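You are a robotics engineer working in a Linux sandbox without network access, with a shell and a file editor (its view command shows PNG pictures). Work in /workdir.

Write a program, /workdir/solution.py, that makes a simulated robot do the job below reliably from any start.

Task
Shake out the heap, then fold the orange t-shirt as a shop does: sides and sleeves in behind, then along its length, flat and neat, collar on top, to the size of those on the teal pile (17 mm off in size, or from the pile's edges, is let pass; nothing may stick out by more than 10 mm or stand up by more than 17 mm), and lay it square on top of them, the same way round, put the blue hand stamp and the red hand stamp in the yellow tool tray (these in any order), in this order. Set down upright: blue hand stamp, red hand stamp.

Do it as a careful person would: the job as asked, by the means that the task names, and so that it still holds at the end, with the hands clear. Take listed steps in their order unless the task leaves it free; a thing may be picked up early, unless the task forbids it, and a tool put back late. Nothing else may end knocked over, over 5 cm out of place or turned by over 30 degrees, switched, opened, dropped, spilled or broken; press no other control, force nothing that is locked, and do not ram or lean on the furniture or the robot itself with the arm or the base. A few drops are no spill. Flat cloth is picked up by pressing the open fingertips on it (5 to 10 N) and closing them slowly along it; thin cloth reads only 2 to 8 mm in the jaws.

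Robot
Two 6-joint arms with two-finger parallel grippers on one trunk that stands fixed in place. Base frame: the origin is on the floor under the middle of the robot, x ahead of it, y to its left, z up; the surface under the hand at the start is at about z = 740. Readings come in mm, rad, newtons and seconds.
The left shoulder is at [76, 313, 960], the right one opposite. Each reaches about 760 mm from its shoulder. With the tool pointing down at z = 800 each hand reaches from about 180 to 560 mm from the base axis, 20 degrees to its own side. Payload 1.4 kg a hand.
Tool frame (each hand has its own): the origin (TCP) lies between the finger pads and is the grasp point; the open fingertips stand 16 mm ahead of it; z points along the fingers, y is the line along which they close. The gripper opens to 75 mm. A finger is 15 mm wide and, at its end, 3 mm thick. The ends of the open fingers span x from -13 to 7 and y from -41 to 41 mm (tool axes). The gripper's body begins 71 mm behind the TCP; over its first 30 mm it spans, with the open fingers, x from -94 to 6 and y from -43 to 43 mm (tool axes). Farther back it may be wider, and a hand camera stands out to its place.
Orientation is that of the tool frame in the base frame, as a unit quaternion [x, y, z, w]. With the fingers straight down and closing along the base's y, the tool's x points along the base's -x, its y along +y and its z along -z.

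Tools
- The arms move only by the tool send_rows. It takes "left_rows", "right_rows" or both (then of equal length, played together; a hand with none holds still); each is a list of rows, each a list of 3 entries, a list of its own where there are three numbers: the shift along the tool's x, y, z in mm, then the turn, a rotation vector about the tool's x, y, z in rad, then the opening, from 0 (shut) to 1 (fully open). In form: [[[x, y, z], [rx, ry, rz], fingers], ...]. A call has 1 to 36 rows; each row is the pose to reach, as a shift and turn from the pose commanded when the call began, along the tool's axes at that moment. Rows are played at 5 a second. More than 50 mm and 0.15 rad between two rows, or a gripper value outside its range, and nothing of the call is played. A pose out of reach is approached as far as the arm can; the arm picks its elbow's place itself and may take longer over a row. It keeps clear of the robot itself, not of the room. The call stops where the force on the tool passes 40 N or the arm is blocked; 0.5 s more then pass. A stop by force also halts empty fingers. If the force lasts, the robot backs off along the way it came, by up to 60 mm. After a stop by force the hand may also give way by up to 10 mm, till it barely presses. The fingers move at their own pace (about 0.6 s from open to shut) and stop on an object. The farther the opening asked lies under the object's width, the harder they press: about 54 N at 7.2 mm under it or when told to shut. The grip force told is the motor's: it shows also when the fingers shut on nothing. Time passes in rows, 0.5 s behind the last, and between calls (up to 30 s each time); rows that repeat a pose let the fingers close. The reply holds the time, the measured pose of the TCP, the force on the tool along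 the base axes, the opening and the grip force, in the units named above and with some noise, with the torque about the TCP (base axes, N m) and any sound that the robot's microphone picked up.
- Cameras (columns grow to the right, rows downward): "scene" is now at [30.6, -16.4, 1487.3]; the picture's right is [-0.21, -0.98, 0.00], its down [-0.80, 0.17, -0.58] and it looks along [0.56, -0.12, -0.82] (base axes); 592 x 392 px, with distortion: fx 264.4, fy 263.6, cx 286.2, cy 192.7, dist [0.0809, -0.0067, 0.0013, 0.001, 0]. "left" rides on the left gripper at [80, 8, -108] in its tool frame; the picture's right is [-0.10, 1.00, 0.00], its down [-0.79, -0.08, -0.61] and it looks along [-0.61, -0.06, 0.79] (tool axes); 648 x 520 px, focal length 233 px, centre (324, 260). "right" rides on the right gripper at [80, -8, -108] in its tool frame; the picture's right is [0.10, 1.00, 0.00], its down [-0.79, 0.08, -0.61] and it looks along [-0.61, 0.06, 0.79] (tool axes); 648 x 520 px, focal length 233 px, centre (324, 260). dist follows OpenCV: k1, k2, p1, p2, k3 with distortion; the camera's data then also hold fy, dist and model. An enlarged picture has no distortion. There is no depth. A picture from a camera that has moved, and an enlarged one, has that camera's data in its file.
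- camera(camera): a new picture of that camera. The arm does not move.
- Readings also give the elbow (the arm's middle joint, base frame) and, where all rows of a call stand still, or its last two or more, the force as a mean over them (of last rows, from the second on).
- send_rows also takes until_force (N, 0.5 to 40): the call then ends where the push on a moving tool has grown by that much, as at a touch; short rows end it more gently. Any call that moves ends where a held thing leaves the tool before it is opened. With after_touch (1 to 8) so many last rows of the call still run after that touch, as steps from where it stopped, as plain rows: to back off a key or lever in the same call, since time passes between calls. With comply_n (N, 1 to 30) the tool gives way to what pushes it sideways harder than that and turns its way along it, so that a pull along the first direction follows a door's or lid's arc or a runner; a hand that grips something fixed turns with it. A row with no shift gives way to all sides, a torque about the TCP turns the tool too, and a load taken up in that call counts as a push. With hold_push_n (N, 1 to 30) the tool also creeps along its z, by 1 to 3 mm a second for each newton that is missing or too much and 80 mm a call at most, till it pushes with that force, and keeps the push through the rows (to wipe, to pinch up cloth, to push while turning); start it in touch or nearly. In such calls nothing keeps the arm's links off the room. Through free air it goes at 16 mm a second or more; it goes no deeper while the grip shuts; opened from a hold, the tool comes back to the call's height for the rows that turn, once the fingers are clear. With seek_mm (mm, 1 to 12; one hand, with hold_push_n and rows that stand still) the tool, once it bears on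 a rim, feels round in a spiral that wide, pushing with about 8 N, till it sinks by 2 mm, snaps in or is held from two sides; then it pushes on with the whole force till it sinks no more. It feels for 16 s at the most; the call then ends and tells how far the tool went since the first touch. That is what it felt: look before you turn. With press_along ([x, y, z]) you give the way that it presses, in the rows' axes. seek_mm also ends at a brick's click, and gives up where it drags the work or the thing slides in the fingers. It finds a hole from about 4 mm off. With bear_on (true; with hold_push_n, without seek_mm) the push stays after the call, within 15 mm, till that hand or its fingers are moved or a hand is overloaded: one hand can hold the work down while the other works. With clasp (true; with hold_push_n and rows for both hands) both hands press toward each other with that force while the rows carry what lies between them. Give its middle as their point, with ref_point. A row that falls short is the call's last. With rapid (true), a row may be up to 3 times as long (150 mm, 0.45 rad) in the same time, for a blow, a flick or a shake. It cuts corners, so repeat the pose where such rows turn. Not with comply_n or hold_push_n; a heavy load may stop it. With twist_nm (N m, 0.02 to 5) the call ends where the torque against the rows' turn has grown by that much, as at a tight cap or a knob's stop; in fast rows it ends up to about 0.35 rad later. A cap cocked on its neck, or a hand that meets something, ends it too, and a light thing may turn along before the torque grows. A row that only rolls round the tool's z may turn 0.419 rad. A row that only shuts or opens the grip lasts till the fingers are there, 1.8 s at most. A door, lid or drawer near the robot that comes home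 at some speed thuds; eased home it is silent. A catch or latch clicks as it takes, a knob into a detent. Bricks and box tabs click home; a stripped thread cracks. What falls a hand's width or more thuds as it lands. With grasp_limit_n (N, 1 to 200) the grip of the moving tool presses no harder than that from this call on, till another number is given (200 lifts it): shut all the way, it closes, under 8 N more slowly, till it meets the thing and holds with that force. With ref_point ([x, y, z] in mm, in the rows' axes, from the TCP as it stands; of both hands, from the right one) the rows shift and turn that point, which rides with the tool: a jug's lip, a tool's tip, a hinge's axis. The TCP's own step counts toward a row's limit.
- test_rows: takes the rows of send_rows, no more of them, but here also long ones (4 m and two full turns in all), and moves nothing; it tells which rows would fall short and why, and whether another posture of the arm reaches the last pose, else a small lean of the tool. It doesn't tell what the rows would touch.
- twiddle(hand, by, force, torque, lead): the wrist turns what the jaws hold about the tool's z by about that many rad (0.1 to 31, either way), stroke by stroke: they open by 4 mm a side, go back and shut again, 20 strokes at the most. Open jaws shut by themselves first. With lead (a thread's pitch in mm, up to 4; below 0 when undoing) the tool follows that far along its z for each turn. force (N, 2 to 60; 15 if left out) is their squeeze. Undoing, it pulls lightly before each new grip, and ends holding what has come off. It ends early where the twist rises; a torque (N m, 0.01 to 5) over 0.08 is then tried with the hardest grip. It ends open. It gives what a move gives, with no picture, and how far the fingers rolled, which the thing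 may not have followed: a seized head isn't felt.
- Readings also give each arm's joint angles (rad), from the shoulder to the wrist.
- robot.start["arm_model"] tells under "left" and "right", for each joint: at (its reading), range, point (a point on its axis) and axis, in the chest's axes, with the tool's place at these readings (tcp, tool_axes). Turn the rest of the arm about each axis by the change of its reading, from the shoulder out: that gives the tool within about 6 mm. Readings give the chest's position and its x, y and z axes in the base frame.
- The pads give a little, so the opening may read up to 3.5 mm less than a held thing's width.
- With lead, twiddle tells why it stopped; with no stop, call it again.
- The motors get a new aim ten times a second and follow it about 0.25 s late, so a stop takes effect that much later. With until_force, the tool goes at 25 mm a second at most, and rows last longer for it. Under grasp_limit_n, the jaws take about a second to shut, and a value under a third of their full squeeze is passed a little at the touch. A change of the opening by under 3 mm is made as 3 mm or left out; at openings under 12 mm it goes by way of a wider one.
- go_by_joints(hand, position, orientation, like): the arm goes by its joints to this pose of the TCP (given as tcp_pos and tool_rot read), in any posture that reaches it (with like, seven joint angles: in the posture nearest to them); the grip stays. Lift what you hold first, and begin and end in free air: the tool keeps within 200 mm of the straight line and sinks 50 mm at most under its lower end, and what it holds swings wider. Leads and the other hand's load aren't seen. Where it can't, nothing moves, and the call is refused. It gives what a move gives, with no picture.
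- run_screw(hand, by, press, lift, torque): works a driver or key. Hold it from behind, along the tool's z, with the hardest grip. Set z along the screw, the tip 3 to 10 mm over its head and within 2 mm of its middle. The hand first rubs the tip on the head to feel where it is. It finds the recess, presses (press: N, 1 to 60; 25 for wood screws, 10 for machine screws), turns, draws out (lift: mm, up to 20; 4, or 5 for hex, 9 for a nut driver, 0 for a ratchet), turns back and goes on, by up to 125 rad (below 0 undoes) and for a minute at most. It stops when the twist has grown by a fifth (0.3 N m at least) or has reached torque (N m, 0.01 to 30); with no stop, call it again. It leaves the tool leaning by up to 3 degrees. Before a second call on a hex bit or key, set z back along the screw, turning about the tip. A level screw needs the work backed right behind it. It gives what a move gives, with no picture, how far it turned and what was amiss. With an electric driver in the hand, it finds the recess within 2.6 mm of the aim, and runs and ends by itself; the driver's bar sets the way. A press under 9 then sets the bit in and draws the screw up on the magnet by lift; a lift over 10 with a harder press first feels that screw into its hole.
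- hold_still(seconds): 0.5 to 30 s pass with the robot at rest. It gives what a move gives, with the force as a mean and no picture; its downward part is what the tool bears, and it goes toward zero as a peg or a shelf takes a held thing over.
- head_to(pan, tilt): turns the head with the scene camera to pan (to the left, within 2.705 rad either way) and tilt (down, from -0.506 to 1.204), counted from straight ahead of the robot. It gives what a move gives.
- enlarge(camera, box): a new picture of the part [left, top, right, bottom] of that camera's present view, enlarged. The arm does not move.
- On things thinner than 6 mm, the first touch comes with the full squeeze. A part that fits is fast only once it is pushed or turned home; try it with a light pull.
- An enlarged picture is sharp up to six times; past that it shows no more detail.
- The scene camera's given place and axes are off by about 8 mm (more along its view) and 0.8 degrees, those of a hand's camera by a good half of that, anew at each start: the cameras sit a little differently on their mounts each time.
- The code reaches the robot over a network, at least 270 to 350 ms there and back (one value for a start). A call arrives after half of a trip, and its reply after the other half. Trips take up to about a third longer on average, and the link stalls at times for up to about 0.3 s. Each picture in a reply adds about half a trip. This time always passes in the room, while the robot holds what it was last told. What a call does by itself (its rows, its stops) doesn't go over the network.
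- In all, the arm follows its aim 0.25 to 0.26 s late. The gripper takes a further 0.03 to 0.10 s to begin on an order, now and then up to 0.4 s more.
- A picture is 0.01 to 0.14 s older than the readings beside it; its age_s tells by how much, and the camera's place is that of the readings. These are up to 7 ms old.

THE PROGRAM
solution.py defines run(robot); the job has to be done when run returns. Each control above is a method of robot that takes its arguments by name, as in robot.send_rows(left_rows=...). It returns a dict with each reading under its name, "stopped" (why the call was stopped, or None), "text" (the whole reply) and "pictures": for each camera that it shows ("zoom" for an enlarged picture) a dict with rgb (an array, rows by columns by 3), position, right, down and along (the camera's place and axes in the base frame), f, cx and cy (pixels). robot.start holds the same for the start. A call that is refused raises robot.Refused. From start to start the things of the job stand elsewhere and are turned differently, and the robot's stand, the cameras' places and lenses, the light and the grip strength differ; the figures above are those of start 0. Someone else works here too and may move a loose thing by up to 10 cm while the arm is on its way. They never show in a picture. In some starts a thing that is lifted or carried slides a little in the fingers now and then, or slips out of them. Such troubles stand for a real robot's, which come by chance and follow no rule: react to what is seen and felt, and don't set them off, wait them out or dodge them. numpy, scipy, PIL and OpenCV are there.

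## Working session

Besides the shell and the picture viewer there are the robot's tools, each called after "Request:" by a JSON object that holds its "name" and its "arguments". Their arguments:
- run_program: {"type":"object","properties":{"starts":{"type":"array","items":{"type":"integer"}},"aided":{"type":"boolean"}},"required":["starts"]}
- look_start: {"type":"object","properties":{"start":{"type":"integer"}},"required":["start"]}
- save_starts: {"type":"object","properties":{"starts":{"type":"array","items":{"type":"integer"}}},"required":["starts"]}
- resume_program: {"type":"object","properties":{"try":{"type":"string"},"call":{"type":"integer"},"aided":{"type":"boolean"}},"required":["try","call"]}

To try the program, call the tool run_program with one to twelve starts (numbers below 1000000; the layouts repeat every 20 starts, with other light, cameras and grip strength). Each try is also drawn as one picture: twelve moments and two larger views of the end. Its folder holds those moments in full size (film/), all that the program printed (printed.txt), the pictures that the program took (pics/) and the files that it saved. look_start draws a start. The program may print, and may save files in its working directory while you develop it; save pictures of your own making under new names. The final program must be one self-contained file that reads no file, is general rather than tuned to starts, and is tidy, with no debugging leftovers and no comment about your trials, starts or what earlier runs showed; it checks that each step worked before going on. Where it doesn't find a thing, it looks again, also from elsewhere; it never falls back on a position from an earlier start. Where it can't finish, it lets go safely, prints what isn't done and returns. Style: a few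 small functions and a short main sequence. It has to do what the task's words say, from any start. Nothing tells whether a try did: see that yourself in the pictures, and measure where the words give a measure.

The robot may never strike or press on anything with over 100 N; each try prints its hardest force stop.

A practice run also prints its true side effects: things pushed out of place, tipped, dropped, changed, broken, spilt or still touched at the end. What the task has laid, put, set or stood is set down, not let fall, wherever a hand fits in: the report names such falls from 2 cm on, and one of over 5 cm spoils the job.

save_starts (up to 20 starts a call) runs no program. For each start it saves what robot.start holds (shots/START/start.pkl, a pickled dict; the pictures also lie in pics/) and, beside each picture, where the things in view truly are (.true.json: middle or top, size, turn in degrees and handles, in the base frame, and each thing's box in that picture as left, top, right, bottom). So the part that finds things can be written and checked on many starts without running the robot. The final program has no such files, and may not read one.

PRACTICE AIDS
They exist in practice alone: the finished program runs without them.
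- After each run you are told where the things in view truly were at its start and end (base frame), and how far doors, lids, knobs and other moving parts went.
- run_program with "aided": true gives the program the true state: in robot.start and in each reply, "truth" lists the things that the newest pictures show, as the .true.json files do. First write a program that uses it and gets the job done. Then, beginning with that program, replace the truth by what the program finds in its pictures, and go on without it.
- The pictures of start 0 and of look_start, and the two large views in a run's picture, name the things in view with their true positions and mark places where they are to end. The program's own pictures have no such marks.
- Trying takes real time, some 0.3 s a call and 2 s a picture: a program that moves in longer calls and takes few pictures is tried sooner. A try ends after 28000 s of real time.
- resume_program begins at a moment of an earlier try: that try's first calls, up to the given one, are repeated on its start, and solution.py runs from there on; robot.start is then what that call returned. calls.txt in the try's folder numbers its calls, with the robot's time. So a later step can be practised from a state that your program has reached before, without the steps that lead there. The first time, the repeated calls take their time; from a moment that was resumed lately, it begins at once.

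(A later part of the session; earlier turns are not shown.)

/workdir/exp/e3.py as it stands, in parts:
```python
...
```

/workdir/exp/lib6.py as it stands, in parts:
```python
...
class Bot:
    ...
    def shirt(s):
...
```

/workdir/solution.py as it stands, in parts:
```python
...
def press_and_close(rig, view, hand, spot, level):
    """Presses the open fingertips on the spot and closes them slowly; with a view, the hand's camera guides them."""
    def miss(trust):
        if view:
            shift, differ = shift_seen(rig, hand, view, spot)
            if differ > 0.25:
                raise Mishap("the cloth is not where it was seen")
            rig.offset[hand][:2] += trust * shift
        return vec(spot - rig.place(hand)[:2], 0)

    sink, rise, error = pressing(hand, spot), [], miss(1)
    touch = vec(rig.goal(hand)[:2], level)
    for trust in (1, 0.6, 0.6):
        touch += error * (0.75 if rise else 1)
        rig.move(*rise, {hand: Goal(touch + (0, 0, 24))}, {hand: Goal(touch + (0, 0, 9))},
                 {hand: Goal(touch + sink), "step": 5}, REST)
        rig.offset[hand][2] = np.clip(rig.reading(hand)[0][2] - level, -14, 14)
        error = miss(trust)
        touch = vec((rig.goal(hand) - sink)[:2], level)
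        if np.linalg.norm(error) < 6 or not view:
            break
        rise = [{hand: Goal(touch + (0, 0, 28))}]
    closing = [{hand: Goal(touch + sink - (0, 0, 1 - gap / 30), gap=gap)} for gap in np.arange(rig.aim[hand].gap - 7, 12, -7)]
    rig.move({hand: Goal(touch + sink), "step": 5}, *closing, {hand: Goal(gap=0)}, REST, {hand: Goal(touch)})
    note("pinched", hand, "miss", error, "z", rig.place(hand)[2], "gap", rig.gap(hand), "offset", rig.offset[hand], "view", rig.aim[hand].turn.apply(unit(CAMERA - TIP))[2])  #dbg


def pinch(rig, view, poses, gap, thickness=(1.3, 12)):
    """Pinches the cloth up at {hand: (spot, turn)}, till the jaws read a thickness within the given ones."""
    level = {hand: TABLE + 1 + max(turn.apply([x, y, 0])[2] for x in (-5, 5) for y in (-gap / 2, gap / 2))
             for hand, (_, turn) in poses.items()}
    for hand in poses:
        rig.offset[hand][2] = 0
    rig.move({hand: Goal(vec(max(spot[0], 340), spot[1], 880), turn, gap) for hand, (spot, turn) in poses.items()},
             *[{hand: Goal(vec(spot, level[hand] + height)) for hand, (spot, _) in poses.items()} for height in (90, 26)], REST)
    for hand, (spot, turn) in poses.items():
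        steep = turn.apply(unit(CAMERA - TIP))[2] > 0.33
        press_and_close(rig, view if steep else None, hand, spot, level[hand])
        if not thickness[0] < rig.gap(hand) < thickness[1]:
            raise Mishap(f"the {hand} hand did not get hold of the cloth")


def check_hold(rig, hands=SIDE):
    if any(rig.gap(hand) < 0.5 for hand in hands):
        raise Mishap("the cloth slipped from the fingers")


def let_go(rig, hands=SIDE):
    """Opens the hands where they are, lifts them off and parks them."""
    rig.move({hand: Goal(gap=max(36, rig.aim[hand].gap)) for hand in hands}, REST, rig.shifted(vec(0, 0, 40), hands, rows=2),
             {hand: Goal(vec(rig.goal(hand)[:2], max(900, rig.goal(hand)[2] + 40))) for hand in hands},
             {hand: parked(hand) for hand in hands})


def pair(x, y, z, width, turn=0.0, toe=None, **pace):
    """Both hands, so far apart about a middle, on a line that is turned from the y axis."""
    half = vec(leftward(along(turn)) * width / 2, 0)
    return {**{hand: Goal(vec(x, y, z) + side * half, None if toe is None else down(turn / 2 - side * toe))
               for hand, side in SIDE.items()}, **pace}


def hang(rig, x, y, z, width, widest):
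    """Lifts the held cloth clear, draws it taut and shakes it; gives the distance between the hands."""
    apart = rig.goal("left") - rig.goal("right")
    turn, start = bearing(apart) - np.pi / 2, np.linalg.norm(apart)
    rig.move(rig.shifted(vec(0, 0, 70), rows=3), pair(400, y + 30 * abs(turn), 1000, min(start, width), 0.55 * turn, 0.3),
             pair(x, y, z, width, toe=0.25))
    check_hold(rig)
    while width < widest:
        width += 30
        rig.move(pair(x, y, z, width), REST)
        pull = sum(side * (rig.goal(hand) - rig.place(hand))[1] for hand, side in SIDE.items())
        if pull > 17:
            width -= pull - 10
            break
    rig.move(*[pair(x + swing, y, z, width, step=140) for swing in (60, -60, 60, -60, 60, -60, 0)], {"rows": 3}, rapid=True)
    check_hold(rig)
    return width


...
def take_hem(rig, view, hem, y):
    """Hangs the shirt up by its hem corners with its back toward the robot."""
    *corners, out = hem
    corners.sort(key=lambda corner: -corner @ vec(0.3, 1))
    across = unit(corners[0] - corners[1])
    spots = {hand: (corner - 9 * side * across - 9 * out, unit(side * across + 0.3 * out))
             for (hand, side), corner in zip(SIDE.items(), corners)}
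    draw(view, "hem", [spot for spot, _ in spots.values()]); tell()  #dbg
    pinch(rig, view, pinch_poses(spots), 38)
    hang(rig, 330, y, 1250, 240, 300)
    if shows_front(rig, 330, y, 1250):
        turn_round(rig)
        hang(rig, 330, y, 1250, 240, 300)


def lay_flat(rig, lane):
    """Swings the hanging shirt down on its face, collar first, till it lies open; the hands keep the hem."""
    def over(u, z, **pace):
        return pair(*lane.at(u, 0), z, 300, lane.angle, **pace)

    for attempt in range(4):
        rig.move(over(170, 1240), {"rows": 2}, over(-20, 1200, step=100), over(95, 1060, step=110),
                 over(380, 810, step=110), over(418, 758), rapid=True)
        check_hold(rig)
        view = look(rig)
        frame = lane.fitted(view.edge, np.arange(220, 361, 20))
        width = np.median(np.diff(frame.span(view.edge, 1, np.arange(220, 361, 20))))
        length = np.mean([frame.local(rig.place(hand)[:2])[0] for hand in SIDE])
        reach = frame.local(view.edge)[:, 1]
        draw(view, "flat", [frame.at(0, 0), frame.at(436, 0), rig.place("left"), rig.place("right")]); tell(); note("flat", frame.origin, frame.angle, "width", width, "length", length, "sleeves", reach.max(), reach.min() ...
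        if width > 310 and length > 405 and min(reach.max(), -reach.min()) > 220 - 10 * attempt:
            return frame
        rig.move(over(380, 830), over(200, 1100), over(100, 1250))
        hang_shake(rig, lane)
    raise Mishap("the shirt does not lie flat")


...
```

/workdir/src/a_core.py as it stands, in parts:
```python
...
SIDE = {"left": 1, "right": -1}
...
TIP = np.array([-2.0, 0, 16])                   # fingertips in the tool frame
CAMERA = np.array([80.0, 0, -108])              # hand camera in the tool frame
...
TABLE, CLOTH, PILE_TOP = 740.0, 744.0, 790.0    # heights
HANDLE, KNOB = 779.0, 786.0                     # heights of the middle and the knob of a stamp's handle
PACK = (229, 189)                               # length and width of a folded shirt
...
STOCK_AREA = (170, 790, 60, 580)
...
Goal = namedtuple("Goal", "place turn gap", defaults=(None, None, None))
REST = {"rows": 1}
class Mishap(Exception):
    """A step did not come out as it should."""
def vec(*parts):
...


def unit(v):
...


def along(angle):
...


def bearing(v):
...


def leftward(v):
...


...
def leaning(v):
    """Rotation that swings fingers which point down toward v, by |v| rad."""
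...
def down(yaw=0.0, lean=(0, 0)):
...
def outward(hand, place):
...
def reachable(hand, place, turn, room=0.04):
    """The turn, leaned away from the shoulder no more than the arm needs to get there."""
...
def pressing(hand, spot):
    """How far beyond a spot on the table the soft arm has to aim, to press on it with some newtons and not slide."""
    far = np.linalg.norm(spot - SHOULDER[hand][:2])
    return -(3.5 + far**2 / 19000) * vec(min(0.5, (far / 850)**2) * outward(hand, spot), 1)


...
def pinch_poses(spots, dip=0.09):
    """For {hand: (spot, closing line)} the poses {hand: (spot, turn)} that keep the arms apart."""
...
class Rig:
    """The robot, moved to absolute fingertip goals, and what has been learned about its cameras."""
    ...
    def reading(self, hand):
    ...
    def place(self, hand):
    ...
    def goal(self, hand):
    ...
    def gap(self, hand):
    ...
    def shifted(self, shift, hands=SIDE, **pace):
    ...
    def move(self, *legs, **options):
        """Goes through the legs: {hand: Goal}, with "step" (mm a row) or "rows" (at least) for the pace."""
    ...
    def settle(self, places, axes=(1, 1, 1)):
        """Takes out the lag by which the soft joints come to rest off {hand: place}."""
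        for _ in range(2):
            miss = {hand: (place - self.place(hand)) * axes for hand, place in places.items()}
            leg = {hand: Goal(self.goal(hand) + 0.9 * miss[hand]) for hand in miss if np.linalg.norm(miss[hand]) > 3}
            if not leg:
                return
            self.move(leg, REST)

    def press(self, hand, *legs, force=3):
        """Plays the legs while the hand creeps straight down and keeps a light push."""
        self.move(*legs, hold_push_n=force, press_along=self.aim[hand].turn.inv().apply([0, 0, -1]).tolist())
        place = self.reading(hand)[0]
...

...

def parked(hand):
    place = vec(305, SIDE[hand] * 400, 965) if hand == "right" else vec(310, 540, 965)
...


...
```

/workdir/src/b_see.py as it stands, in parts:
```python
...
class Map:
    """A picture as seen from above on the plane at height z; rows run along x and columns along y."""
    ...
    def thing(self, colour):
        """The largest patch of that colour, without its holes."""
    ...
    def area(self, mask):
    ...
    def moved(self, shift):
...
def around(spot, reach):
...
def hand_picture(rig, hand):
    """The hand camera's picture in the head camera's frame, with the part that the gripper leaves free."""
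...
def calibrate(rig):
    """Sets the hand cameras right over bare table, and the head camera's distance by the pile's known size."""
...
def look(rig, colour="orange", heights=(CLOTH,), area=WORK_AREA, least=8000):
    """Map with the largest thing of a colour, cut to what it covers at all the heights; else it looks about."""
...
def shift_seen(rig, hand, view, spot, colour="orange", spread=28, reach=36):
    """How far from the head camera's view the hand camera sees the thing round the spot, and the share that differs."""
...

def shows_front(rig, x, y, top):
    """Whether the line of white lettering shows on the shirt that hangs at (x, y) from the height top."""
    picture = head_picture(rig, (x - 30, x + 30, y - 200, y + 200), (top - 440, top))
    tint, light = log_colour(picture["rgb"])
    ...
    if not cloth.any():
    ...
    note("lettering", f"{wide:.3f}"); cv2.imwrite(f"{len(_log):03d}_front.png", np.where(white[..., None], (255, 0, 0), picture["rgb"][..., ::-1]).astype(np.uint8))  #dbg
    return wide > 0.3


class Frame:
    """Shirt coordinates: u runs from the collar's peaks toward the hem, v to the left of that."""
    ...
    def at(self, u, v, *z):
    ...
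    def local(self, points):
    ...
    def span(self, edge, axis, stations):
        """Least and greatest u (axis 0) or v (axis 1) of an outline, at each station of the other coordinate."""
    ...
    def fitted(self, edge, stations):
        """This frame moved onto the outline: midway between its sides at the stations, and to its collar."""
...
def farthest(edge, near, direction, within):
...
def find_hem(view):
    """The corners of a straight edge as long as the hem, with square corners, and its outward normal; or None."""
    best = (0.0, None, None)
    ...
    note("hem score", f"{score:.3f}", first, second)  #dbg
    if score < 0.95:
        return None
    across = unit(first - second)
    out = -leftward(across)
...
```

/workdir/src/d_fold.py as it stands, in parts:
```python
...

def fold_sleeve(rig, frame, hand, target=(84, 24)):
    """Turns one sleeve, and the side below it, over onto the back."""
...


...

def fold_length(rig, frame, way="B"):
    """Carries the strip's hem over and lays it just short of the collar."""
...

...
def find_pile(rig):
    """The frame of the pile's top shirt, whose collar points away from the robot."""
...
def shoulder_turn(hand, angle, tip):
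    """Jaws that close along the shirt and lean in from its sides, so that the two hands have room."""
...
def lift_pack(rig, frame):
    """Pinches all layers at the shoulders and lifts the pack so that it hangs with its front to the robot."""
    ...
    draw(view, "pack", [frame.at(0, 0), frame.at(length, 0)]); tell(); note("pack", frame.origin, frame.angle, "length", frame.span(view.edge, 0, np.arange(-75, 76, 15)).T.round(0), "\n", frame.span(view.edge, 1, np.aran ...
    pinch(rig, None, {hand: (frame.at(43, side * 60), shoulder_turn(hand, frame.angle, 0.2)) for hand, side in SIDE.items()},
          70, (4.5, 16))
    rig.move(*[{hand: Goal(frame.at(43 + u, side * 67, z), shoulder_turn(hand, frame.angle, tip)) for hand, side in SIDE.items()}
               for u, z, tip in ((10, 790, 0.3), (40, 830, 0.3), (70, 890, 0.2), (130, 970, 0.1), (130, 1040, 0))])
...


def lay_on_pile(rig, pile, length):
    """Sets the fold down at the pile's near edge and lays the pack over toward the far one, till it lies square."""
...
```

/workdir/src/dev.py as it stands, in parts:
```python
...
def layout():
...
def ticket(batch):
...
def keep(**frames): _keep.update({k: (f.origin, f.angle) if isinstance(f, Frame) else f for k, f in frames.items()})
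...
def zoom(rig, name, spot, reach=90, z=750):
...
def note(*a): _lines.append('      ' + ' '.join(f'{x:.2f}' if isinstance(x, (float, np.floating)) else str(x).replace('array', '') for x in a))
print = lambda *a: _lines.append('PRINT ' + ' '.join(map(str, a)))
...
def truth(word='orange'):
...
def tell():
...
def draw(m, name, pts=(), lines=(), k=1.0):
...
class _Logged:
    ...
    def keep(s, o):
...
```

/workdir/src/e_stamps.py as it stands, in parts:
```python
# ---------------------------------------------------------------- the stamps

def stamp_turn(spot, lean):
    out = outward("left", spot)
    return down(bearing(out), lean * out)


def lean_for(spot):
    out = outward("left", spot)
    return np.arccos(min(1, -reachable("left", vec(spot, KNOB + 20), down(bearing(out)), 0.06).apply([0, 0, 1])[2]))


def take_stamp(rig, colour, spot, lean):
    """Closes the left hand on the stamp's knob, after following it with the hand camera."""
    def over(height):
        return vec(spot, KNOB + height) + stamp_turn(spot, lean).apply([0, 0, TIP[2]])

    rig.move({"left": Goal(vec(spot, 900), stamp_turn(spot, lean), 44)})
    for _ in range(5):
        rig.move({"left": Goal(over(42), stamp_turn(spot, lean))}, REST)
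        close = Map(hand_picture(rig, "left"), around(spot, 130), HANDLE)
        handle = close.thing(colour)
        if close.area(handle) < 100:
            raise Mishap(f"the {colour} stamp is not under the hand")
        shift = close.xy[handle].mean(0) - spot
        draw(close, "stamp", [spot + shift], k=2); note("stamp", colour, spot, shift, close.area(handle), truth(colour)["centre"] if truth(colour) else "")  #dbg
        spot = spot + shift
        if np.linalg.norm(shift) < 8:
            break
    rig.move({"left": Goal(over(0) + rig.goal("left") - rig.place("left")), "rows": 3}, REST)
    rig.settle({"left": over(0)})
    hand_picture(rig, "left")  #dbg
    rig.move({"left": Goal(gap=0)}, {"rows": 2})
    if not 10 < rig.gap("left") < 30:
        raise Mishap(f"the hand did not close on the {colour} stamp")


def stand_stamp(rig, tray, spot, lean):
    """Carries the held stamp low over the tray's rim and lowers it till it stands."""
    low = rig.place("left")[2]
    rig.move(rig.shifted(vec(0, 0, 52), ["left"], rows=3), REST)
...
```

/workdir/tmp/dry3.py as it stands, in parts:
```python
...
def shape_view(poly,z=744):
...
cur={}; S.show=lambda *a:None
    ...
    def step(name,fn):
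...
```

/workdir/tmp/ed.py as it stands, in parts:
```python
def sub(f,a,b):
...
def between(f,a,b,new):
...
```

View /workdir/tmp/s.png

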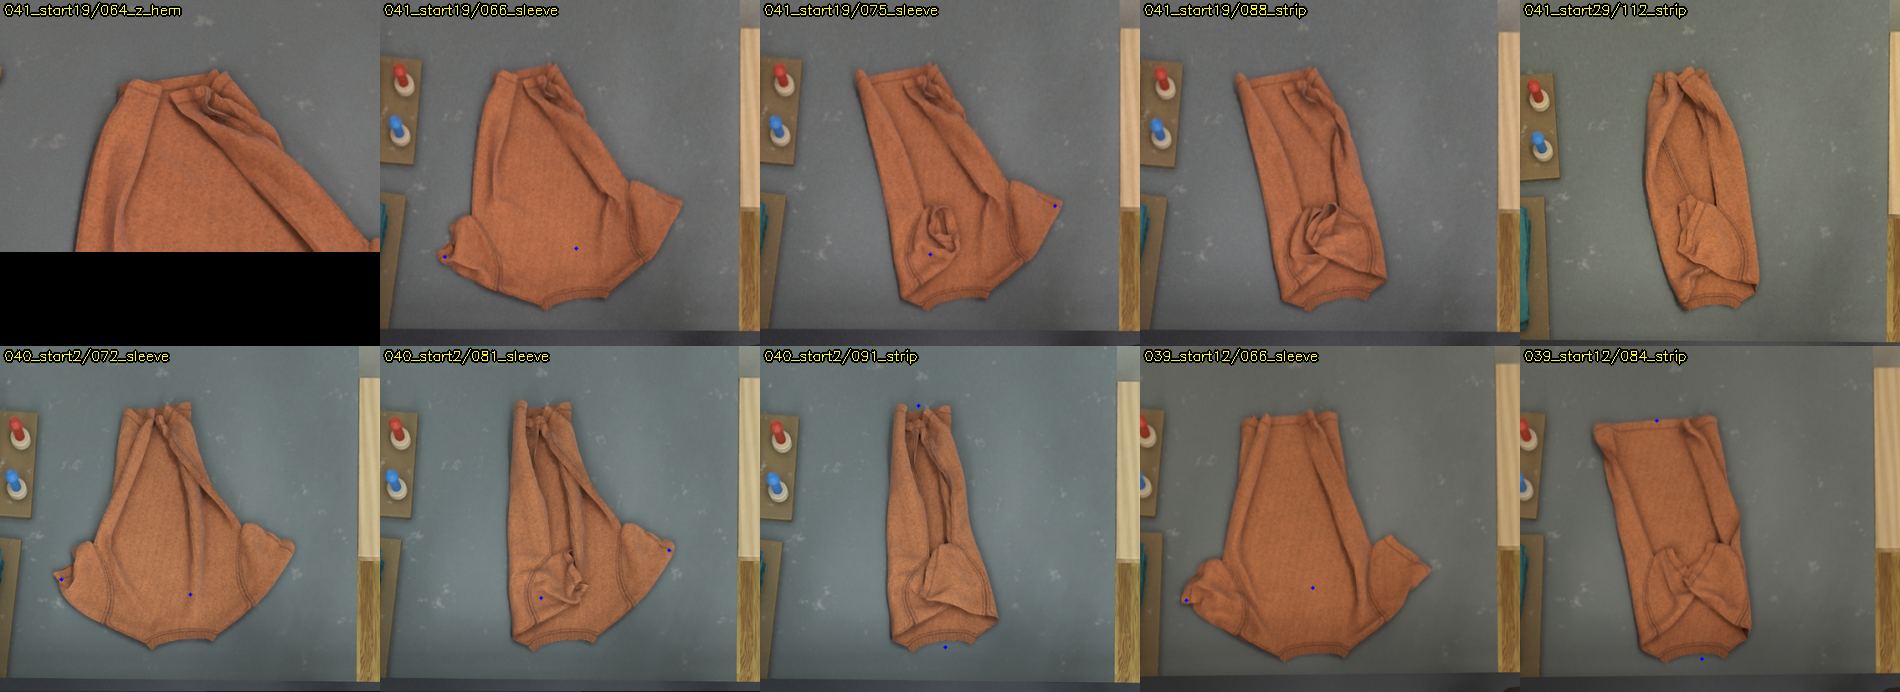

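```bash
cd /workdir && cp -r src tmp/src_047 && cat > src/c_shake.py <<'EOF'
# ---------------------------------------------------------------- handling cloth

def press_and_close(rig, view, hand, spot, level):
    """Presses the open fingertips on the spot and closes them slowly; with a view, the hand's camera guides them."""
    steep = rig.aim[hand].turn.apply(unit(CAMERA - TIP))[2]

    def miss(trust):
        if view and trust and steep > 0.27:
            shift, differ = shift_seen(rig, hand, view, spot)
            if differ > 0.25:
                raise Mishap("the cloth is not where it was seen")
            rig.offset[hand][:2] += trust * shift
        return vec(spot - rig.place(hand)[:2], 0)

    sink, rise, error = pressing(hand, spot), [], miss(steep > 0.6)
    touch = vec(rig.goal(hand)[:2], level)
    for trust in (1, 0.7, 0.6):
        touch += error * (0.8 if rise else 1)
        rig.move(*rise, {hand: Goal(touch + (0, 0, 24))}, {hand: Goal(touch + (0, 0, 9))},
                 {hand: Goal(touch + sink), "step": 5}, REST)
        rig.offset[hand][2] = np.clip(rig.reading(hand)[0][2] - level, -14, 14)
        error = miss(trust)
        touch = vec((rig.goal(hand) - sink)[:2], level)
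        if np.linalg.norm(error) < 6 or not view:
            break
        rise = [{hand: Goal(touch + (0, 0, 28))}]
    closing = [{hand: Goal(touch + sink - (0, 0, 1 - gap / 30), gap=gap)} for gap in np.arange(rig.aim[hand].gap - 7, 12, -7)]
    rig.move({hand: Goal(touch + sink), "step": 5}, *closing, {hand: Goal(gap=0)}, REST, {hand: Goal(touch)})
    note("pinched", hand, "miss", error[:2], "z", rig.place(hand)[2], "gap", rig.gap(hand), "offset", rig.offset[hand], "view", steep)  #dbg


def pinch(rig, choose, gap=38, thickness=(0.8, 12), height=CLOTH, guided=True):
    """Pinches the cloth up at the poses {hand: (spot, turn)} that choose(view) gives; looks anew after a miss."""
    for tries_left in (3, 2, 1, 0):
        view = look(rig, heights=(height,))
        poses = choose(view)
        level = {hand: TABLE + 1 + max(turn.apply([x, y, 0])[2] for x in (-5, 5) for y in (-gap / 2, gap / 2))
                 for hand, (_, turn) in poses.items()}
        draw(view, "pinch", [spot for spot, _ in poses.values()]); tell()  #dbg
        try:
            for hand in poses:
                rig.offset[hand][2] = 0
            rig.move({hand: Goal(vec(max(spot[0], 300), spot[1] + SIDE[hand] * 60, 890), turn, gap) for hand, (spot, turn) in poses.items()},
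                     *[{hand: Goal(vec(spot, level[hand] + above)) for hand, (spot, _) in poses.items()} for above in (90, 26)], REST)
            for hand, (spot, _) in poses.items():
                press_and_close(rig, view if guided else None, hand, spot, level[hand])
                if not thickness[0] < rig.gap(hand) < thickness[1]:
                    raise Mishap(f"the {hand} hand did not get hold of the cloth")
            return poses
        except Mishap as mishap:
            print("Mishap in pinch:", mishap)  #dbg
            let_go(rig, poses)
            if not tries_left:
                raise


def check_hold(rig, hands=SIDE):
    if any(rig.gap(hand) < 0.5 for hand in hands):
        raise Mishap("the cloth slipped from the fingers")


def let_go(rig, hands=SIDE):
    """Opens the hands where they are, lifts them off and parks them."""
    rig.move({hand: Goal(gap=max(36, rig.aim[hand].gap)) for hand in hands}, REST, rig.shifted(vec(0, 0, 40), hands, rows=2),
             {hand: Goal(vec(rig.goal(hand)[:2], max(900, rig.goal(hand)[2] + 40))) for hand in hands},
             {hand: parked(hand) for hand in hands})


def pair(x, y, z, width, turn=0.0, toe=None, **pace):
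    """Both hands, so far apart about a middle, on a line that is turned from the y axis."""
    half = vec(leftward(along(turn)) * width / 2, 0)
    return {**{hand: Goal(vec(x, y, z) + side * half, None if toe is None else down(turn / 2 - side * toe))
               for hand, side in SIDE.items()}, **pace}


def shake(rig, x, y, z, width):
    rig.move(*[pair(x + swing, y, z, width, step=140) for swing in (60, -60, 60, -60, 60, -60, 0)], {"rows": 3}, rapid=True)
    check_hold(rig)


def hang(rig, x, y, z, width, widest):
    """Lifts the held cloth clear, draws it taut and shakes it; gives the distance between the hands."""
    apart = rig.goal("left") - rig.goal("right")
    turn, start = bearing(apart) - np.pi / 2, np.linalg.norm(apart)
    rig.move(rig.shifted(vec(0, 0, 70), rows=3), pair(400, y + 30 * abs(turn), 1000, min(start, width), 0.55 * turn, 0.3),
             pair(x, y, z, width, toe=0.25))
    check_hold(rig)
    while width < widest:
        width += 30
        rig.move(pair(x, y, z, width), REST)
        pull = sum(side * (rig.goal(hand) - rig.place(hand))[1] for hand, side in SIDE.items())
        if pull > 17:
            width -= pull - 10
            break
    shake(rig, x, y, z, width)
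    return width


def lay_down(rig, y, width):
    """Draws the hanging cloth down flat, with its lower edge farthest from the robot."""
    rig.move(pair(620, y, 1135, width), pair(535, y, 1075, width), pair(330, y, 845, width), pair(270, y, 770, width, toe=0.7))
    let_go(rig)


def outermost(view, left, right):
    """Pinch poses at the points of the outline that lie farthest in the two directions."""
    spots = {hand: (farthest(view.edge, view.middle, out, 999) - 11 * out, out) for hand, out in zip(SIDE, (left, right))}
    return pinch_poses(spots)


def heap_ends(view):
    apart = np.linalg.norm(view.edge[:, None] - view.edge[None], axis=-1)
    ends = sorted(view.edge[list(np.unravel_index(apart.argmax(), apart.shape))], key=lambda end: -end @ vec(0.3, 1))
    return outermost(view, unit(ends[0] - ends[1]), unit(ends[1] - ends[0]))


def hem_corners(view):
    *corners, out = find_hem(view)
    corners.sort(key=lambda corner: -corner @ vec(0.3, 1))
    across = unit(corners[0] - corners[1])
    return pinch_poses({hand: (corner - 9 * side * across - 9 * out, unit(side * across + 0.3 * out))
                        for (hand, side), corner in zip(SIDE.items(), corners)})


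def turn_round(rig):
    """Lays the held hem down along x and takes it again with the hands exchanged."""
    def turned(y, z, turn):
        leg = pair(415, y, z, 296, turn, 0.3)
        return {**leg, "left": Goal(leg["left"].place, down(-0.5 * turn, (0, -0.5)))}

    def corners(view):
        return pinch_poses({hand: (farthest(view.edge, left_at[hand], unit(vec(side, 1)), 70) - (9 * side, 9), unit(vec(side, 0.3)))
                            for hand, side in SIDE.items()})

    rig.move(pair(420, -130, 1200, 296, 0.0, 0.3), turned(-160, 1110, 0.8), turned(-150, 950, 1.2), turned(-60, 835, 1.5),
             turned(30, 775, 1.57), turned(45, 760, 1.57))
    left_at = {"left": rig.place("right")[:2], "right": rig.place("left")[:2]}
    let_go(rig)
    pinch(rig, corners, thickness=(1.3, 12))


def take_hem(rig, y):
    """Hangs the shirt up by its hem corners with its back toward the robot."""
    pinch(rig, hem_corners, thickness=(1.3, 12))
    hang(rig, 330, y, 1250, 240, 300)
    if shows_print(rig, 330, y, 1250):
        turn_round(rig)
        hang(rig, 330, y, 1250, 240, 300)


def lay_flat(rig, lane):
    """Swings the hanging shirt down on its face, collar first, till it lies open; gives its frame."""
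    def over(u, z, **pace):
        return pair(*lane.at(u, 0), z, 300, lane.angle, **pace)

    for attempt in range(3):
        if attempt:
            rig.move(over(380, 830), over(200, 1100), over(100, 1250))
            shake(rig, *lane.at(100, 0), 1250, 300)
        rig.move(over(170, 1240), {"rows": 2}, over(-20, 1200, step=100), over(95, 1060, step=110),
                 over(380, 810, step=110), over(418, 758), rapid=True)
        check_hold(rig)
        view = look(rig)
        frame = lane.fitted(view.edge, np.arange(220, 361, 20))
        width = np.median(np.diff(frame.span(view.edge, 1, np.arange(220, 361, 20))))
        length = np.mean([frame.local(rig.place(hand)[:2])[0] for hand in SIDE])
        reach = frame.local(view.edge)[:, 1]
        draw(view, "flat", [frame.at(0, 0), frame.at(436, 0), rig.place("left"), rig.place("right")]); tell(); note("flat", frame.origin, frame.angle, "width", width, "length", length, "sleeves", reach.max(), reach.min(), "area", view.area(view.shape))  #dbg
        if 310 < width < 340 and length > 405 and min(reach.max(), -reach.min()) > (185 if attempt else 215):
            let_go(rig)
            return frame
    raise Mishap("the shirt does not lie flat")


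def put_down(rig, y):
    """Frees the hands after a mishap; cloth that still hangs from them is laid on the table first."""
    if any(rig.aim[hand].gap == 0 and rig.place(hand)[2] > 900 for hand in SIDE):
        rig.move(pair(400, y, 1170, 300, toe=0.25))
        lay_down(rig, y, 300)
    else:
        let_go(rig)


def shake_out(rig, lane, choose):
    """Takes the shirt from a heap to lying flat on its face; choose(view) says where it is first taken up."""
    y = max(lane.origin[1] - 25, -110)
    pinch(rig, choose)
    lay_down(rig, y, hang(rig, 400, y, 1170, 340, 460))
    take_hem(rig, lane.origin[1] + 10)
    return lay_flat(rig, lane)


EOF
python3 - <<'EOF'
import sys; sys.path.insert(0,'tmp')
from ed import sub
sub('src/a_core.py','return -(3.5 + far**2 / 19000)','return -(5.5 + far**2 / 13000)')
sub('src/b_see.py','def shows_front(rig, x, y, top):\n    """Whether the line of white lettering shows on the shirt that hangs at (x, y) from the height top."""','def shows_print(rig, x, y, top):\n    """Whether the white print shows on the shirt that hangs at (x, y) from the height top."""')
sub('src/b_see.py','return wide > 0.3','return wide > 0.1')
sub('src/b_see.py','and its outward normal; or None."""','and its outward normal."""')
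sub('src/b_see.py','''    if score < 0.95:
        return None
''','''    if score < 0.95:
        raise Mishap("the hem does not lie free")
''')
EOF
cat tmp/ed.py; grep -h 'hem score' runs/04[0-7]*/log.txt | awk '{print $3}' | sort | tr '\n' ' '; cat tmp/dry3.py | head -60
```

```text
def sub(f,a,b):
    f='/workdir/src/'+f; s=open(f).read(); assert a in s,(f,a[:60]); open(f,'w').write(s.replace(a,b))
def between(f,a,b,new):
    f='/workdir/src/'+f; s=open(f).read(); i=s.index(a); j=s.index(b,i) if b else len(s); open(f,'w').write(s[:i]+new+s[j:])
0.000 0.000 0.000 0.000 0.000 0.000 0.000 0.000 0.000 0.000 0.000 0.000 0.000 0.000 0.000 0.000 0.000 0.000 0.000 0.000 0.000 0.000 0.000 0.000 0.000 0.000 0.000 0.000 0.000 0.000 0.000 0.000 0.000 0.000 0.000 0.000 0.861 0.879 0.882 0.890 0.973 0.976 0.986 1.008 1.010 1.010 1.010 1.010 1.010 1.010 1.010 1.010 1.010 1.010 """kinematic check of the shirt paths with a made-up view"""
import sys; sys.path.insert(0,'/workdir/tmp'); sys.path.insert(0,'/workdir')
from dry2 import *
import cv2
def shape_view(poly,z=744):
    m=S.Map.__new__(S.Map); area=(100,900,-450,600); m.origin=S.vec(area[0],area[2]); m.z=z
    m.xy=np.stack(np.meshgrid(np.arange(*area[:2],1.5),np.arange(*area[2:],1.5),indexing='ij'),-1)
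    mask=np.zeros(m.xy.shape[:2],np.uint8); cv2.fillPoly(mask,[((np.array(poly)-m.origin)/1.5)[:,::-1].astype(np.int32)],1)
    m.shape=mask>0; m.edge=m.outline(m.shape); m.middle=m.xy[m.shape].mean(0); return m
half=[(12,0),(0,50),(29,92),(104,240),(191,207),(179,164),(436,164)]
flat=half+[(u,-v) for u,v in half[::-1]]
strip=[(0,92),(436,92),(436,-92),(0,-92)]
packp=[(0,92),(228,92),(228,-92),(0,-92)]
S.zoom=lambda *a,**k:None; S.draw=lambda *a,**k:None; S.tell=lambda:None
S.shift_seen=lambda *a,**k:(np.zeros(2),0.0)
S.hand_picture=lambda *a:None
cur={}; S.show=lambda *a:None
S.pressing=lambda h,s:np.zeros(3)
def _press(self,hand,*legs,force=3): self.move(*legs)
def _touch(self,hand,force=3): self.move(self.shifted(S.vec(0,0,-8),[hand]))
S.Rig.press=_press; S.Rig.touch_down=_touch
S.look=lambda *a,**k:cur['v']
for n,py in ((0,330),(4,239),(5,397)):
    f=Fake(n); rig=S.Rig(f); S.park(rig); print('=== start',n)
    y=np.clip(py-370,-130,-55); lane=S.Frame(S.vec(230,y),np.arctan2(-15-y,420) if y>-100 else 0.15)
    def step(name,fn):
        c=f.calls; t=f.t; r=fn(); print('   ^',name,'calls',c+1,f.calls,'t',round(f.t-t)); return r
    heap=shape_view([(412,-203),(360,-154),(250,-250),(238,-307),(320,-340)])
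    cur['v']=shape_view([(262,30),(578,30),(578,-200),(262,-200)])
    pr=iter([False,True,False,False,False]); S.shows_front=lambda *a:next(pr)
    step('open_up',lambda:S.open_up(rig,heap,max(y-25,-110)))
    hem=(S.vec(560,y-25+150),S.vec(560,y-25-150),S.vec(1,0))
    step('take_hem',lambda:S.take_hem(rig,heap,hem,y+10))
    cur['v']=shape_view([lane.at(*p) for p in flat])
    fr=step('lay',lambda:S.lay_flat(rig,lane))
    S.let_go(rig)
    for h in S.SIDE: step('sleeve',lambda:S.fold_sleeve(rig,fr,h))
    cur['v']=shape_view([lane.at(*p) for p in strip])
    f.thick=4
    for way in (sys.argv[1:] or 'B'): print('  way',way); fr=step('length',lambda:S.fold_length(rig,fr,way))
    cur['v']=shape_view([lane.at(*p) for p in packp]); f.thick=7
    L=step('lift',lambda:S.lift_pack(rig,fr))
    pile=S.Frame(S.vec(320+114,py),np.pi); cur['v']=shape_view([pile.at(*p) for p in packp])
    step('pile',lambda:S.lay_on_pile(rig,pile,L))Traceback (most recent call last):
  File "<stdin>", line 3, in <module>
  File "/workdir/tmp/ed.py", line 2, in sub
    f='/workdir/src/'+f; s=open(f).read(); assert a in s,(f,a[:60]); open(f,'w').write(s.replace(a,b))
                           ~~~~^^^
FileNotFoundError: [Errno 2] No such file or directory: '/workdir/src/src/a_core.py'
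```

```bash
cd /workdir && grep 'hem score 0.9' runs/04[0-7]*/log.txt | tr -s ' ' | cut -c1-90; python3 - <<'EOF'
import sys; sys.path.insert(0,'tmp')
from ed import sub, between
sub('a_core.py','return -(3.5 + far**2 / 19000)','return -(5.5 + far**2 / 13000)')
sub('b_see.py','def shows_front(rig, x, y, top):\n    """Whether the line of white lettering shows on the shirt that hangs at (x, y) from the height top."""','def shows_print(rig, x, y, top):\n    """Whether the white print shows on the shirt that hangs at (x, y) from the height top."""')
sub('b_see.py','return wide > 0.3','return wide > 0.1')
sub('b_see.py','and its outward normal; or None."""','and its outward normal."""')
sub('b_see.py','''    if score < 0.95:
        return None
''','''    if score < 0.95:
        raise Mishap("the hem does not lie free")
''')
EOF
cat tmp/dry2.py | head -50
```

```text
runs/047_start12/log.txt: hem score 0.973 [599. 57.] [ 518. -216.]
runs/047_start18/log.txt: hem score 0.986 [507.5 39. ] [ 507.5 -247.5]
runs/047_start6/log.txt: hem score 0.976 [414.5 126. ] [ 438.5 -162. ]
"""kinematic stand-in for the new library"""
import sys, pickle, json, numpy as np, builtins, os
sys.path.insert(0,'/workdir'); os.makedirs('/tmp/dry',exist_ok=True); os.chdir('/tmp/dry')
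import solution as S
from scipy.spatial.transform import Rotation as Rot
class Fake:
    Refused=ValueError
    def __init__(s,n):
        s.start=pickle.load(open(f'/workdir/shots/{n}/start.pkl','rb')); s.o=dict(s.start); s.t=0; s.calls=0
        s.o['text']=''; s.o['stopped']=None; s.o['truth']=json.load(open(f'/workdir/shots/{n}/pics/000_scene.true.json'))['things']
        s.o['pictures']={**s.o['pictures'],'zoom':s.o['pictures']['scene']}
    def out(s):
        s.calls+=1; o=dict(s.o); o['time']=round(s.t,1); return o
    def camera(s,camera):
        o=s.out()
        if camera!='scene':
            p=dict(o['pictures'][camera]); R0=Rot.from_quat(s.start[camera+'_tool_rot']); R=Rot.from_quat(s.o[camera+'_tool_rot'])*R0.inv()
            p['position']=R.apply(p['position']-s.start[camera+'_tcp_pos'])+s.o[camera+'_tcp_pos']
            for k in ('right','down','along'): p[k]=R.apply(p[k])
            o['pictures']={camera:p}
        return o
    def send_rows(s,rapid=False,**k):
        path={h:[(np.array(s.o[h+'_tcp_pos'])+Rot.from_quat(s.o[h+'_tool_rot']).apply(S.TIP),Rot.from_quat(s.o[h+'_tool_rot']))]*37 for h in S.SIDE}
        bad=[]
        for h in S.SIDE:
            rows=k.get(h+'_rows')
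            if not rows: continue
            p=np.array(s.o[h+'_tcp_pos']); r=Rot.from_quat(s.o[h+'_tool_rot']); a=np.zeros(3); w=Rot.identity(); f=3 if rapid else 1
            for i,(d,v,g) in enumerate(rows):
                d=np.array(d); v=Rot.from_rotvec(v)
                if np.linalg.norm(d-a)>50*f or (w.inv()*v).magnitude()>0.15*f: print('ROW TOO LONG',h,i,np.linalg.norm(d-a),(w.inv()*v).magnitude())
                a,w=d,v; q=p+r.apply(d); R=r*v; tip=q+R.apply(S.TIP)
                path[h][i]=(tip,R); n=i+1
                c=S.hand_clearance(tip,R); m=S.posture(h,tip,R)[0]
                if c<5 or m<0.0: bad.append((round(m,2),round(c),h,i,tip.round(0)))
            s.o[h+'_tcp_pos']=q.tolist(); s.o[h+'_tool_rot']=R.as_quat().tolist(); s.o[h+'_finger_gap']=max(g*75,getattr(s,'thick',1.8))
        if bad: print('call',s.calls+1,len(bad),'rows; worst',min(bad,key=lambda b:min(b[0],b[1]/100)))
        cl=[S.arm_clearance(path['left'][i],path['right'][i]) for i in range(n)]
        if min(cl)<0: i=int(np.argmin(cl)); print('call',s.calls+1,'row',i,'ARMS',round(min(cl)),path['left'][i][0].round(0),path['right'][i][0].round(0))
        s.o['left_mean force']=s.o['right_mean force']=[0,0,5]
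        s.t+=0.9+0.2*n; return s.out()
    def __getattr__(s,n):
        if n=='thick': raise AttributeError
        return lambda **k: s.out()
if __name__=='__main__':
    for n in sys.argv[1:]:
        f=Fake(int(n)); S._lines.clear(); S.run(f); print(n,'t',f.t,S._lines[-1][-600:])
```

```bash
cd /workdir && python3 - <<'EOF'
import sys; sys.path.insert(0,'tmp')
from ed import sub, between
sub('b_see.py','if score < 0.95:','if score < 0.98:')
between('a_core.py','    def press(self, hand','def parked(hand)','\n')
sub('a_core.py','self.move(leg, REST)\n\n\n','self.move(leg, REST)\n\n\n')
between('d_fold.py','def fold_sleeve','def fold_length','''def turn_over(rig, hand, spot, turn, end):
    """Carries the pinched edge from the spot over to the end, so that the cloth behind it rolls over."""
    inward, rise = unit(end - spot), min(80, 0.5 * np.linalg.norm(end - spot))
    arc = [{hand: Goal(vec(spot + (end - spot) * (1 - np.cos(angle)) / 2,
                           743 + rise * np.sin(angle) + 12 * angle / np.pi + 8 * (angle < 1.6)),
                       leaning(0.5 * inward * -angle / np.pi) * turn), "step": 35} for angle in np.pi * np.arange(1, 7) / 6]
    rig.move(*arc, REST)
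    note("turned", hand, spot, "to", end, "miss", rig.place(hand) - vec(end, 755))  #dbg
    check_hold(rig, [hand])
    last = rig.goal(hand)
    rig.move({hand: Goal(gap=28)}, {hand: Goal(last + vec(20 * inward, 6)), "rows": 3},
             {hand: Goal(last + vec(20 * inward, 110), turn)}, {hand: parked(hand)})


def fold_sleeve(rig, frame, hand, tilt=0.072):
    """Turns one sleeve, and the side below it, over onto the back."""
    side = SIDE[hand]
    out, near = side * frame.axes[1], frame.at(104, side * 220)
    spot, turn = pinch(rig, lambda view: pinch_poses(
        {hand: (farthest(view.edge, near, unit(out - 0.25 * frame.axes[0]), 90) - 12 * out, out)}))[hand]
    normal = unit(out + tilt * frame.axes[0])
    note("sleeve", hand, frame.local(spot))  #dbg
    turn_over(rig, hand, spot, turn, spot - 2 * normal * ((spot - frame.at(94, side * 102)) @ normal))


def fold_corner(rig, frame, hand):
    """Turns a hem corner in, if it has not followed its sleeve."""
    side = SIDE[hand]
    out, near = side * frame.axes[1], frame.at(400, side * 130)
    view = look(rig, heights=(CLOTH + 4,))
    hem = np.median(frame.span(view.edge, 0, vec(-20, 0, 20))[:, 1])
    note("corner", hand, frame.local(farthest(view.edge, near, out, 90)), hem)  #dbg
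    if side * frame.local(farthest(view.edge, near, out, 90))[1] > 118:
        spot, turn = pinch(rig, lambda view: pinch_poses({hand: (farthest(view.edge, near, out, 90) - 11 * out, out)}))[hand]
        turn_over(rig, hand, spot, turn, frame.at(hem - 12, side * (92 - np.linalg.norm(spot - frame.at(hem, side * 92)))))


def take_strip_end(rig, frame):
    """Pinches both hem corners of the strip, flaps and all; gives the strip's frame after that."""
    def corners(view):
        strip = frame.fitted(view.edge, np.arange(60, 381, 20))
        hem = np.median(strip.span(view.edge, 0, vec(-20, 0, 20))[:, 1])
        right, left = np.median(strip.span(view.edge, 1, hem - vec(20, 30, 40)), 0)
        draw(view, "strip", [strip.at(0, 0), strip.at(436, 0)]); note("strip", strip.origin, strip.angle, "hem", hem, "\\n", strip.span(view.edge, 1, np.arange(40, hem - 15, 30)).T.round(0))  #dbg
        return pinch_poses({hand: (strip.at(hem - 9, v), SIDE[hand] * strip.axes[1])
                            for hand, v in zip(SIDE, (left - 16, right + 16))}, 0.05)

    pinch(rig, corners, 48, (2.5, 12), CLOTH + 7, guided=False)
    rig.move(rig.shifted(vec(-5 * frame.axes[0], 30), rows=2), REST)
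    view = look(rig, heights=(CLOTH + 7,))
    frame = frame.fitted(view.edge, np.arange(60, 261, 20))
    draw(view, "held", [frame.at(0, 0), frame.at(436, 0), rig.place("left"), rig.place("right")]); tell(); note("held", [frame.local(rig.place(hand)[:2]) for hand in SIDE], frame.origin, frame.angle); zoom(rig, "z_held", frame.at(400, 0), 130)  #dbg
    return frame


''')
sub('d_fold.py','''    pinch(rig, None, {hand: (frame.at(43, side * 60), shoulder_turn(hand, frame.angle, 0.2)) for hand, side in SIDE.items()},
          70, (4.5, 16))
''','''
    def shoulders(view):
        nonlocal frame
        frame = frame.fitted(view.edge, np.arange(60, 191, 10))
        return {hand: (frame.at(43, side * 60), shoulder_turn(hand, frame.angle, 0.2)) for hand, side in SIDE.items()}

    pinch(rig, shoulders, 70, (4.5, 16), CLOTH + 11, guided=False)
''')
sub('a_core.py','HANDLE, KNOB = 779.0, 786.0                     # heights of the middle and the knob of a stamp\'s handle',
 'MAT, HANDLE, KNOB = 749.0, 779.0, 786.0         # heights of a stamp\'s foot, its handle\'s middle and its knob\nTRAY_FLOOR, TRAY_RIM = 753.0, 779.0')
open('src/e_stamps.py','w').write('''# ---------------------------------------------------------------- the stamps

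def stamp_turn(spot, lean):
    out = outward("left", spot)
    return down(bearing(out), lean * out)


def lean_for(spot):
    turn = reachable("left", vec(spot, KNOB + 20), stamp_turn(spot, 0), 0.06)
    return np.arccos(min(1, -turn.apply([0, 0, 1])[2]))


def on_knob(spot, lean, above=0.0, **pace):
    """The left hand with the middle of its pads so far above the knob of a stamp that stands at the spot."""
    turn = stamp_turn(spot, lean)
    return {"left": Goal(vec(spot, KNOB + above) + turn.apply([0, 0, TIP[2]]), turn), **pace}


def see_stamp(rig, colour, near):
    close = Map(hand_picture(rig, "left"), around(near, 130), HANDLE)
    handle = close.thing(colour)
    if close.area(handle) < 100:
        raise Mishap(f"the {colour} stamp is not under the hand")
    draw(close, "stamp", [close.xy[handle].mean(0), rig.place("left")], k=2); note("stamp", colour, near, close.xy[handle].mean(0) - near, close.area(handle), "hand", rig.place("left"), truth(colour)["centre"] if truth(colour) else "")  #dbg
    return close.xy[handle].mean(0)


def take_stamp(rig, colour, spot, lean):
    """Follows the stamp with the hand camera, feels for its height and grips its knob; gives its place and the lean."""
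    rig.offset["left"][:] = 0
    rig.move({"left": Goal(vec(spot, 900), stamp_turn(spot, lean), 60)})
    for _ in range(4):
        lean = max(lean, lean_for(spot))
        rig.move(on_knob(spot, lean, 48), REST)
        last, spot = spot, see_stamp(rig, colour, spot)
        if np.linalg.norm(spot - last) < 15:
            break
    lag = vec((rig.goal("left") - rig.place("left"))[:2], 0)
    beside = vec(on_knob(spot, lean)["left"].place[:2], MAT + 2) + lag
    rig.move({"left": Goal(beside + (0, 0, 60))}, {"left": Goal(beside + (0, 0, 12)), "step": 16},
             {"left": Goal(beside + 0.7 * pressing("left", spot)), "step": 5}, REST)
    rig.offset["left"][2] = np.clip(rig.reading("left")[0][2] - beside[2], -14, 14)
    note("felt", rig.offset["left"][2])  #dbg
    rig.move(on_knob(spot, lean, 4, step=12), REST)
    for _ in range(3):
        spot = see_stamp(rig, colour, spot)
        miss = on_knob(spot, lean)["left"].place - rig.place("left")
        if np.abs(miss).max() < 4:
            break
        rig.move(rig.shifted(0.8 * miss, ["left"], step=8), REST)
    rig.move({"left": Goal(gap=34)}, {"left": Goal(gap=0)}, {"rows": 2})
    note("gripped", miss, rig.gap("left"))  #dbg
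    if not 12 < rig.gap("left") < 26:
        raise Mishap(f"the hand did not close on the {colour} stamp")
    return spot, lean


def stand_stamp(rig, tray, spot, lean):
    """Carries the held stamp low over the tray's rim and lowers it till it stands."""
    low = rig.place("left")[2] + TRAY_FLOOR - MAT
    rig.move(rig.shifted(vec(0, 0, 50), ["left"], rows=3), REST)
    rig.settle({"left": vec(rig.place("left")[:2], low + 42)}, (0, 0, 1))
    above = rig.goal("left")[2] - on_knob(spot, lean)["left"].place[2]
    for _ in range(3):
        rig.move(on_knob(spot, lean, above, step=30), REST)
        shift, differ = shift_seen(rig, "left", tray, tray.middle, "yellow", 60, 110)
        if np.linalg.norm(shift) < 25 or differ > 0.15:
            break
        spot, tray = spot + shift, tray.moved(shift)
    if rig.gap("left") < 8:
        raise Mishap("the stamp slipped from the fingers")
    for height in (14, -4):
        miss = vec(on_knob(spot, lean)["left"].place[:2], low + height) - rig.place("left")
        rig.move(rig.shifted(miss * (height > 0, height > 0, 1), ["left"], step=8), REST)
    note("stood at", rig.place("left"), "low", low, "spot", spot)  #dbg
    rig.move({"left": Goal(gap=44)}, {"rows": 2}, {"left": Goal(vec(rig.goal("left")[:2], low + 70)), "rows": 3},
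             {"left": Goal(vec(rig.goal("left")[:2], 920))}, {"left": parked("left")})


def find_stamp(rig, colour):
    return look(rig, colour, (HANDLE,), STOCK_AREA, 150).middle


def put_stamp(rig, colour, end):
    """Stands one stamp in the far (end 1) or near (end -1) half of the tray."""
    tray = look(rig, "yellow", (TRAY_FLOOR, TRAY_RIM), STOCK_AREA)
    lengthwise = np.linalg.eigh(np.cov(tray.xy[tray.shape].T))[1][:, 1]
    target = tray.middle + 34 * end * lengthwise * np.sign(lengthwise[0])
    seen = find_stamp(rig, colour)
    note("tray", tray.middle, lengthwise, truth("tray") and truth("tray")["centre"], "target", target)  #dbg
    spot, lean = take_stamp(rig, colour, seen, lean_for(target))
    shift = (spot - seen) * (np.linalg.norm(spot - seen) < 30)
    stand_stamp(rig, tray.moved(shift), target + shift, lean)


''')
open('exp/e3.py','w').write('''def shirt(rig, variant):
    pile = find_pile(rig)
    y = np.clip(pile.at(115, 0)[1] - 370, -130, -55)
    lane = Frame(vec(230, y), np.arctan2(-15 - y, 420) if y > -100 else 0.15); keep(lane=lane, pile=pile)
    for attempt in range(2):
        try:
            frame = shake_out(rig, lane, heap_ends if attempt == 0 else lambda view: outermost(view, vec(0, 1), vec(0, -1))); keep(frame=frame); break
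        except Mishap as m:
            print('Mishap', m); put_down(rig, y)
    for hand in SIDE:
        fold_sleeve(rig, frame, hand)
    zoom(rig, 'z_sides', frame.at(220, 0), 250)
    for hand in SIDE:
        fold_corner(rig, frame, hand)
    zoom(rig, 'z_strip', frame.at(220, 0), 250)
    frame = fold_length(rig, frame, variant); keep(frame=frame)
    zoom(rig, 'z_pack', frame.at(115, 0), 150)
    pile = find_pile(rig); keep(pile=pile)
    lay_on_pile(rig, pile, lift_pack(rig, frame))
    zoom(rig, 'z_final', pile.at(115, 0), 150, 790)
def experiment(robot):
    variant = 'ABC'[ticket(48) % 3]
    rig = Rig(robot)
    calibrate(rig)
    note('VARIANT', variant, layout())
    try: shirt(rig, variant)
    except Exception as m:
        print('Mishap', repr(m)); put_down(rig, -80)
    for colour, end in (('red', 1), ('blue', -1)):
        try: put_stamp(rig, colour, end)
        except Mishap as m:
            print('Mishap', m); let_go(rig, ['left'])
''')
EOF
python3 - <<'EOF'
s=open('/workdir/tmp/dry3.py').read()
i=s.index("    heap=shape_view"); j=s.index("    cur['v']=shape_view([lane.at(*p) for p in strip])")
s=s[:i]+'''    cur['v']=shape_view([(412,-203),(360,-154),(250,-250),(238,-307),(320,-340)]); f.thick=1.8
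    step('heap',lambda:S.pinch(rig,S.heap_ends)); step('hang',lambda:S.lay_down(rig,max(y-25,-110),S.hang(rig,400,max(y-25,-110),1170,340,460)))
    cur['v']=shape_view([(262,50),(568,50),(568,-200),(262,-200)])
    S.shows_print=lambda *a:True
    S.find_hem=lambda v:(S.vec(560,y-25+150),S.vec(560,y-25-150),S.vec(1,0))
    step('take_hem',lambda:S.take_hem(rig,y+10))
    cur['v']=shape_view([lane.at(*p) for p in flat])
    fr=step('lay',lambda:S.lay_flat(rig,lane))
    for h in S.SIDE: step('sleeve',lambda:S.fold_sleeve(rig,fr,h))
    cur['v']=shape_view([lane.at(*p) for p in [(0,92),(280,88),(380,137),(436,88),(436,-88),(380,-137),(280,-88),(0,-92)]])
    for h in S.SIDE: step('corner',lambda:S.fold_corner(rig,fr,h))
'''+s[j:]
s=s.replace("S.Rig.press=_press; S.Rig.touch_down=_touch\n","")
s+='''
    S.see_stamp=lambda r,c,near:near; f.thick=18
    tray=shape_view([(540,290),(700,290),(700,410),(540,410)])
    for sp,tg in (((620,230),(655,350)),((527,240),(587,350))):
        spot,lean=step('stamp',lambda:S.take_stamp(rig,'red',S.vec(sp),S.lean_for(S.vec(tg)))); step('stand',lambda:S.stand_stamp(rig,tray,S.vec(tg),lean))
'''
open('/workdir/tmp/dry3.py','w').write(s)
EOF
python3 build.py exp/e3.py && python3 tmp/dry3.py A B C 2>&1 | cut -c1-150 | awk '/\^/{printf "%s(%s-%s,%ss) ", $2,$4,$5,$7; next} {print}' | head -60
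```

```text
=== start 0
heap(2-6,14s) hang(7-14,22s) take_hem(15-34,57s) lay(35-36,9s) sleeve(37-41,16s) sleeve(42-46,15s) corner(47-51,16s) corner(52-56,15s)   way A
length(57-64,27s)   way B
length(65-72,27s)   way C
length(73-80,25s) lift(81-86,18s) pile(87-90,17s) stamp(91-95,10s) stand(96-101,13s) stamp(102-106,10s) stand(107-112,13s) === start 4
heap(2-6,14s) hang(7-14,22s) take_hem(15-34,58s) lay(35-36,9s) sleeve(37-41,17s) sleeve(42-46,15s) corner(47-51,17s) corner(52-56,15s)   way A
length(57-64,27s)   way B
length(65-72,27s)   way C
length(73-80,26s) lift(81-86,18s) pile(87-90,17s) stamp(91-95,10s) stand(96-101,13s) stamp(102-106,10s) stand(107-112,13s) === start 5
heap(2-6,14s) hang(7-14,22s) take_hem(15-34,57s) lay(35-36,9s) sleeve(37-41,16s) sleeve(42-46,15s) corner(47-51,16s) corner(52-56,15s)   way A
length(57-64,27s)   way B
length(65-72,27s)   way C
length(73-80,25s) lift(81-86,18s) call 89 2 rows; worst (np.float64(0.05), -7, 'right', 18, array([378., 330., 802.]))
call 90 5 rows; worst (np.float64(0.03), -25, 'right', 3, array([412., 330., 802.]))
pile(87-91,20s) stamp(92-97,12s) stand(98-103,13s) stamp(104-109,11s) stand(110-115,13s) 
```

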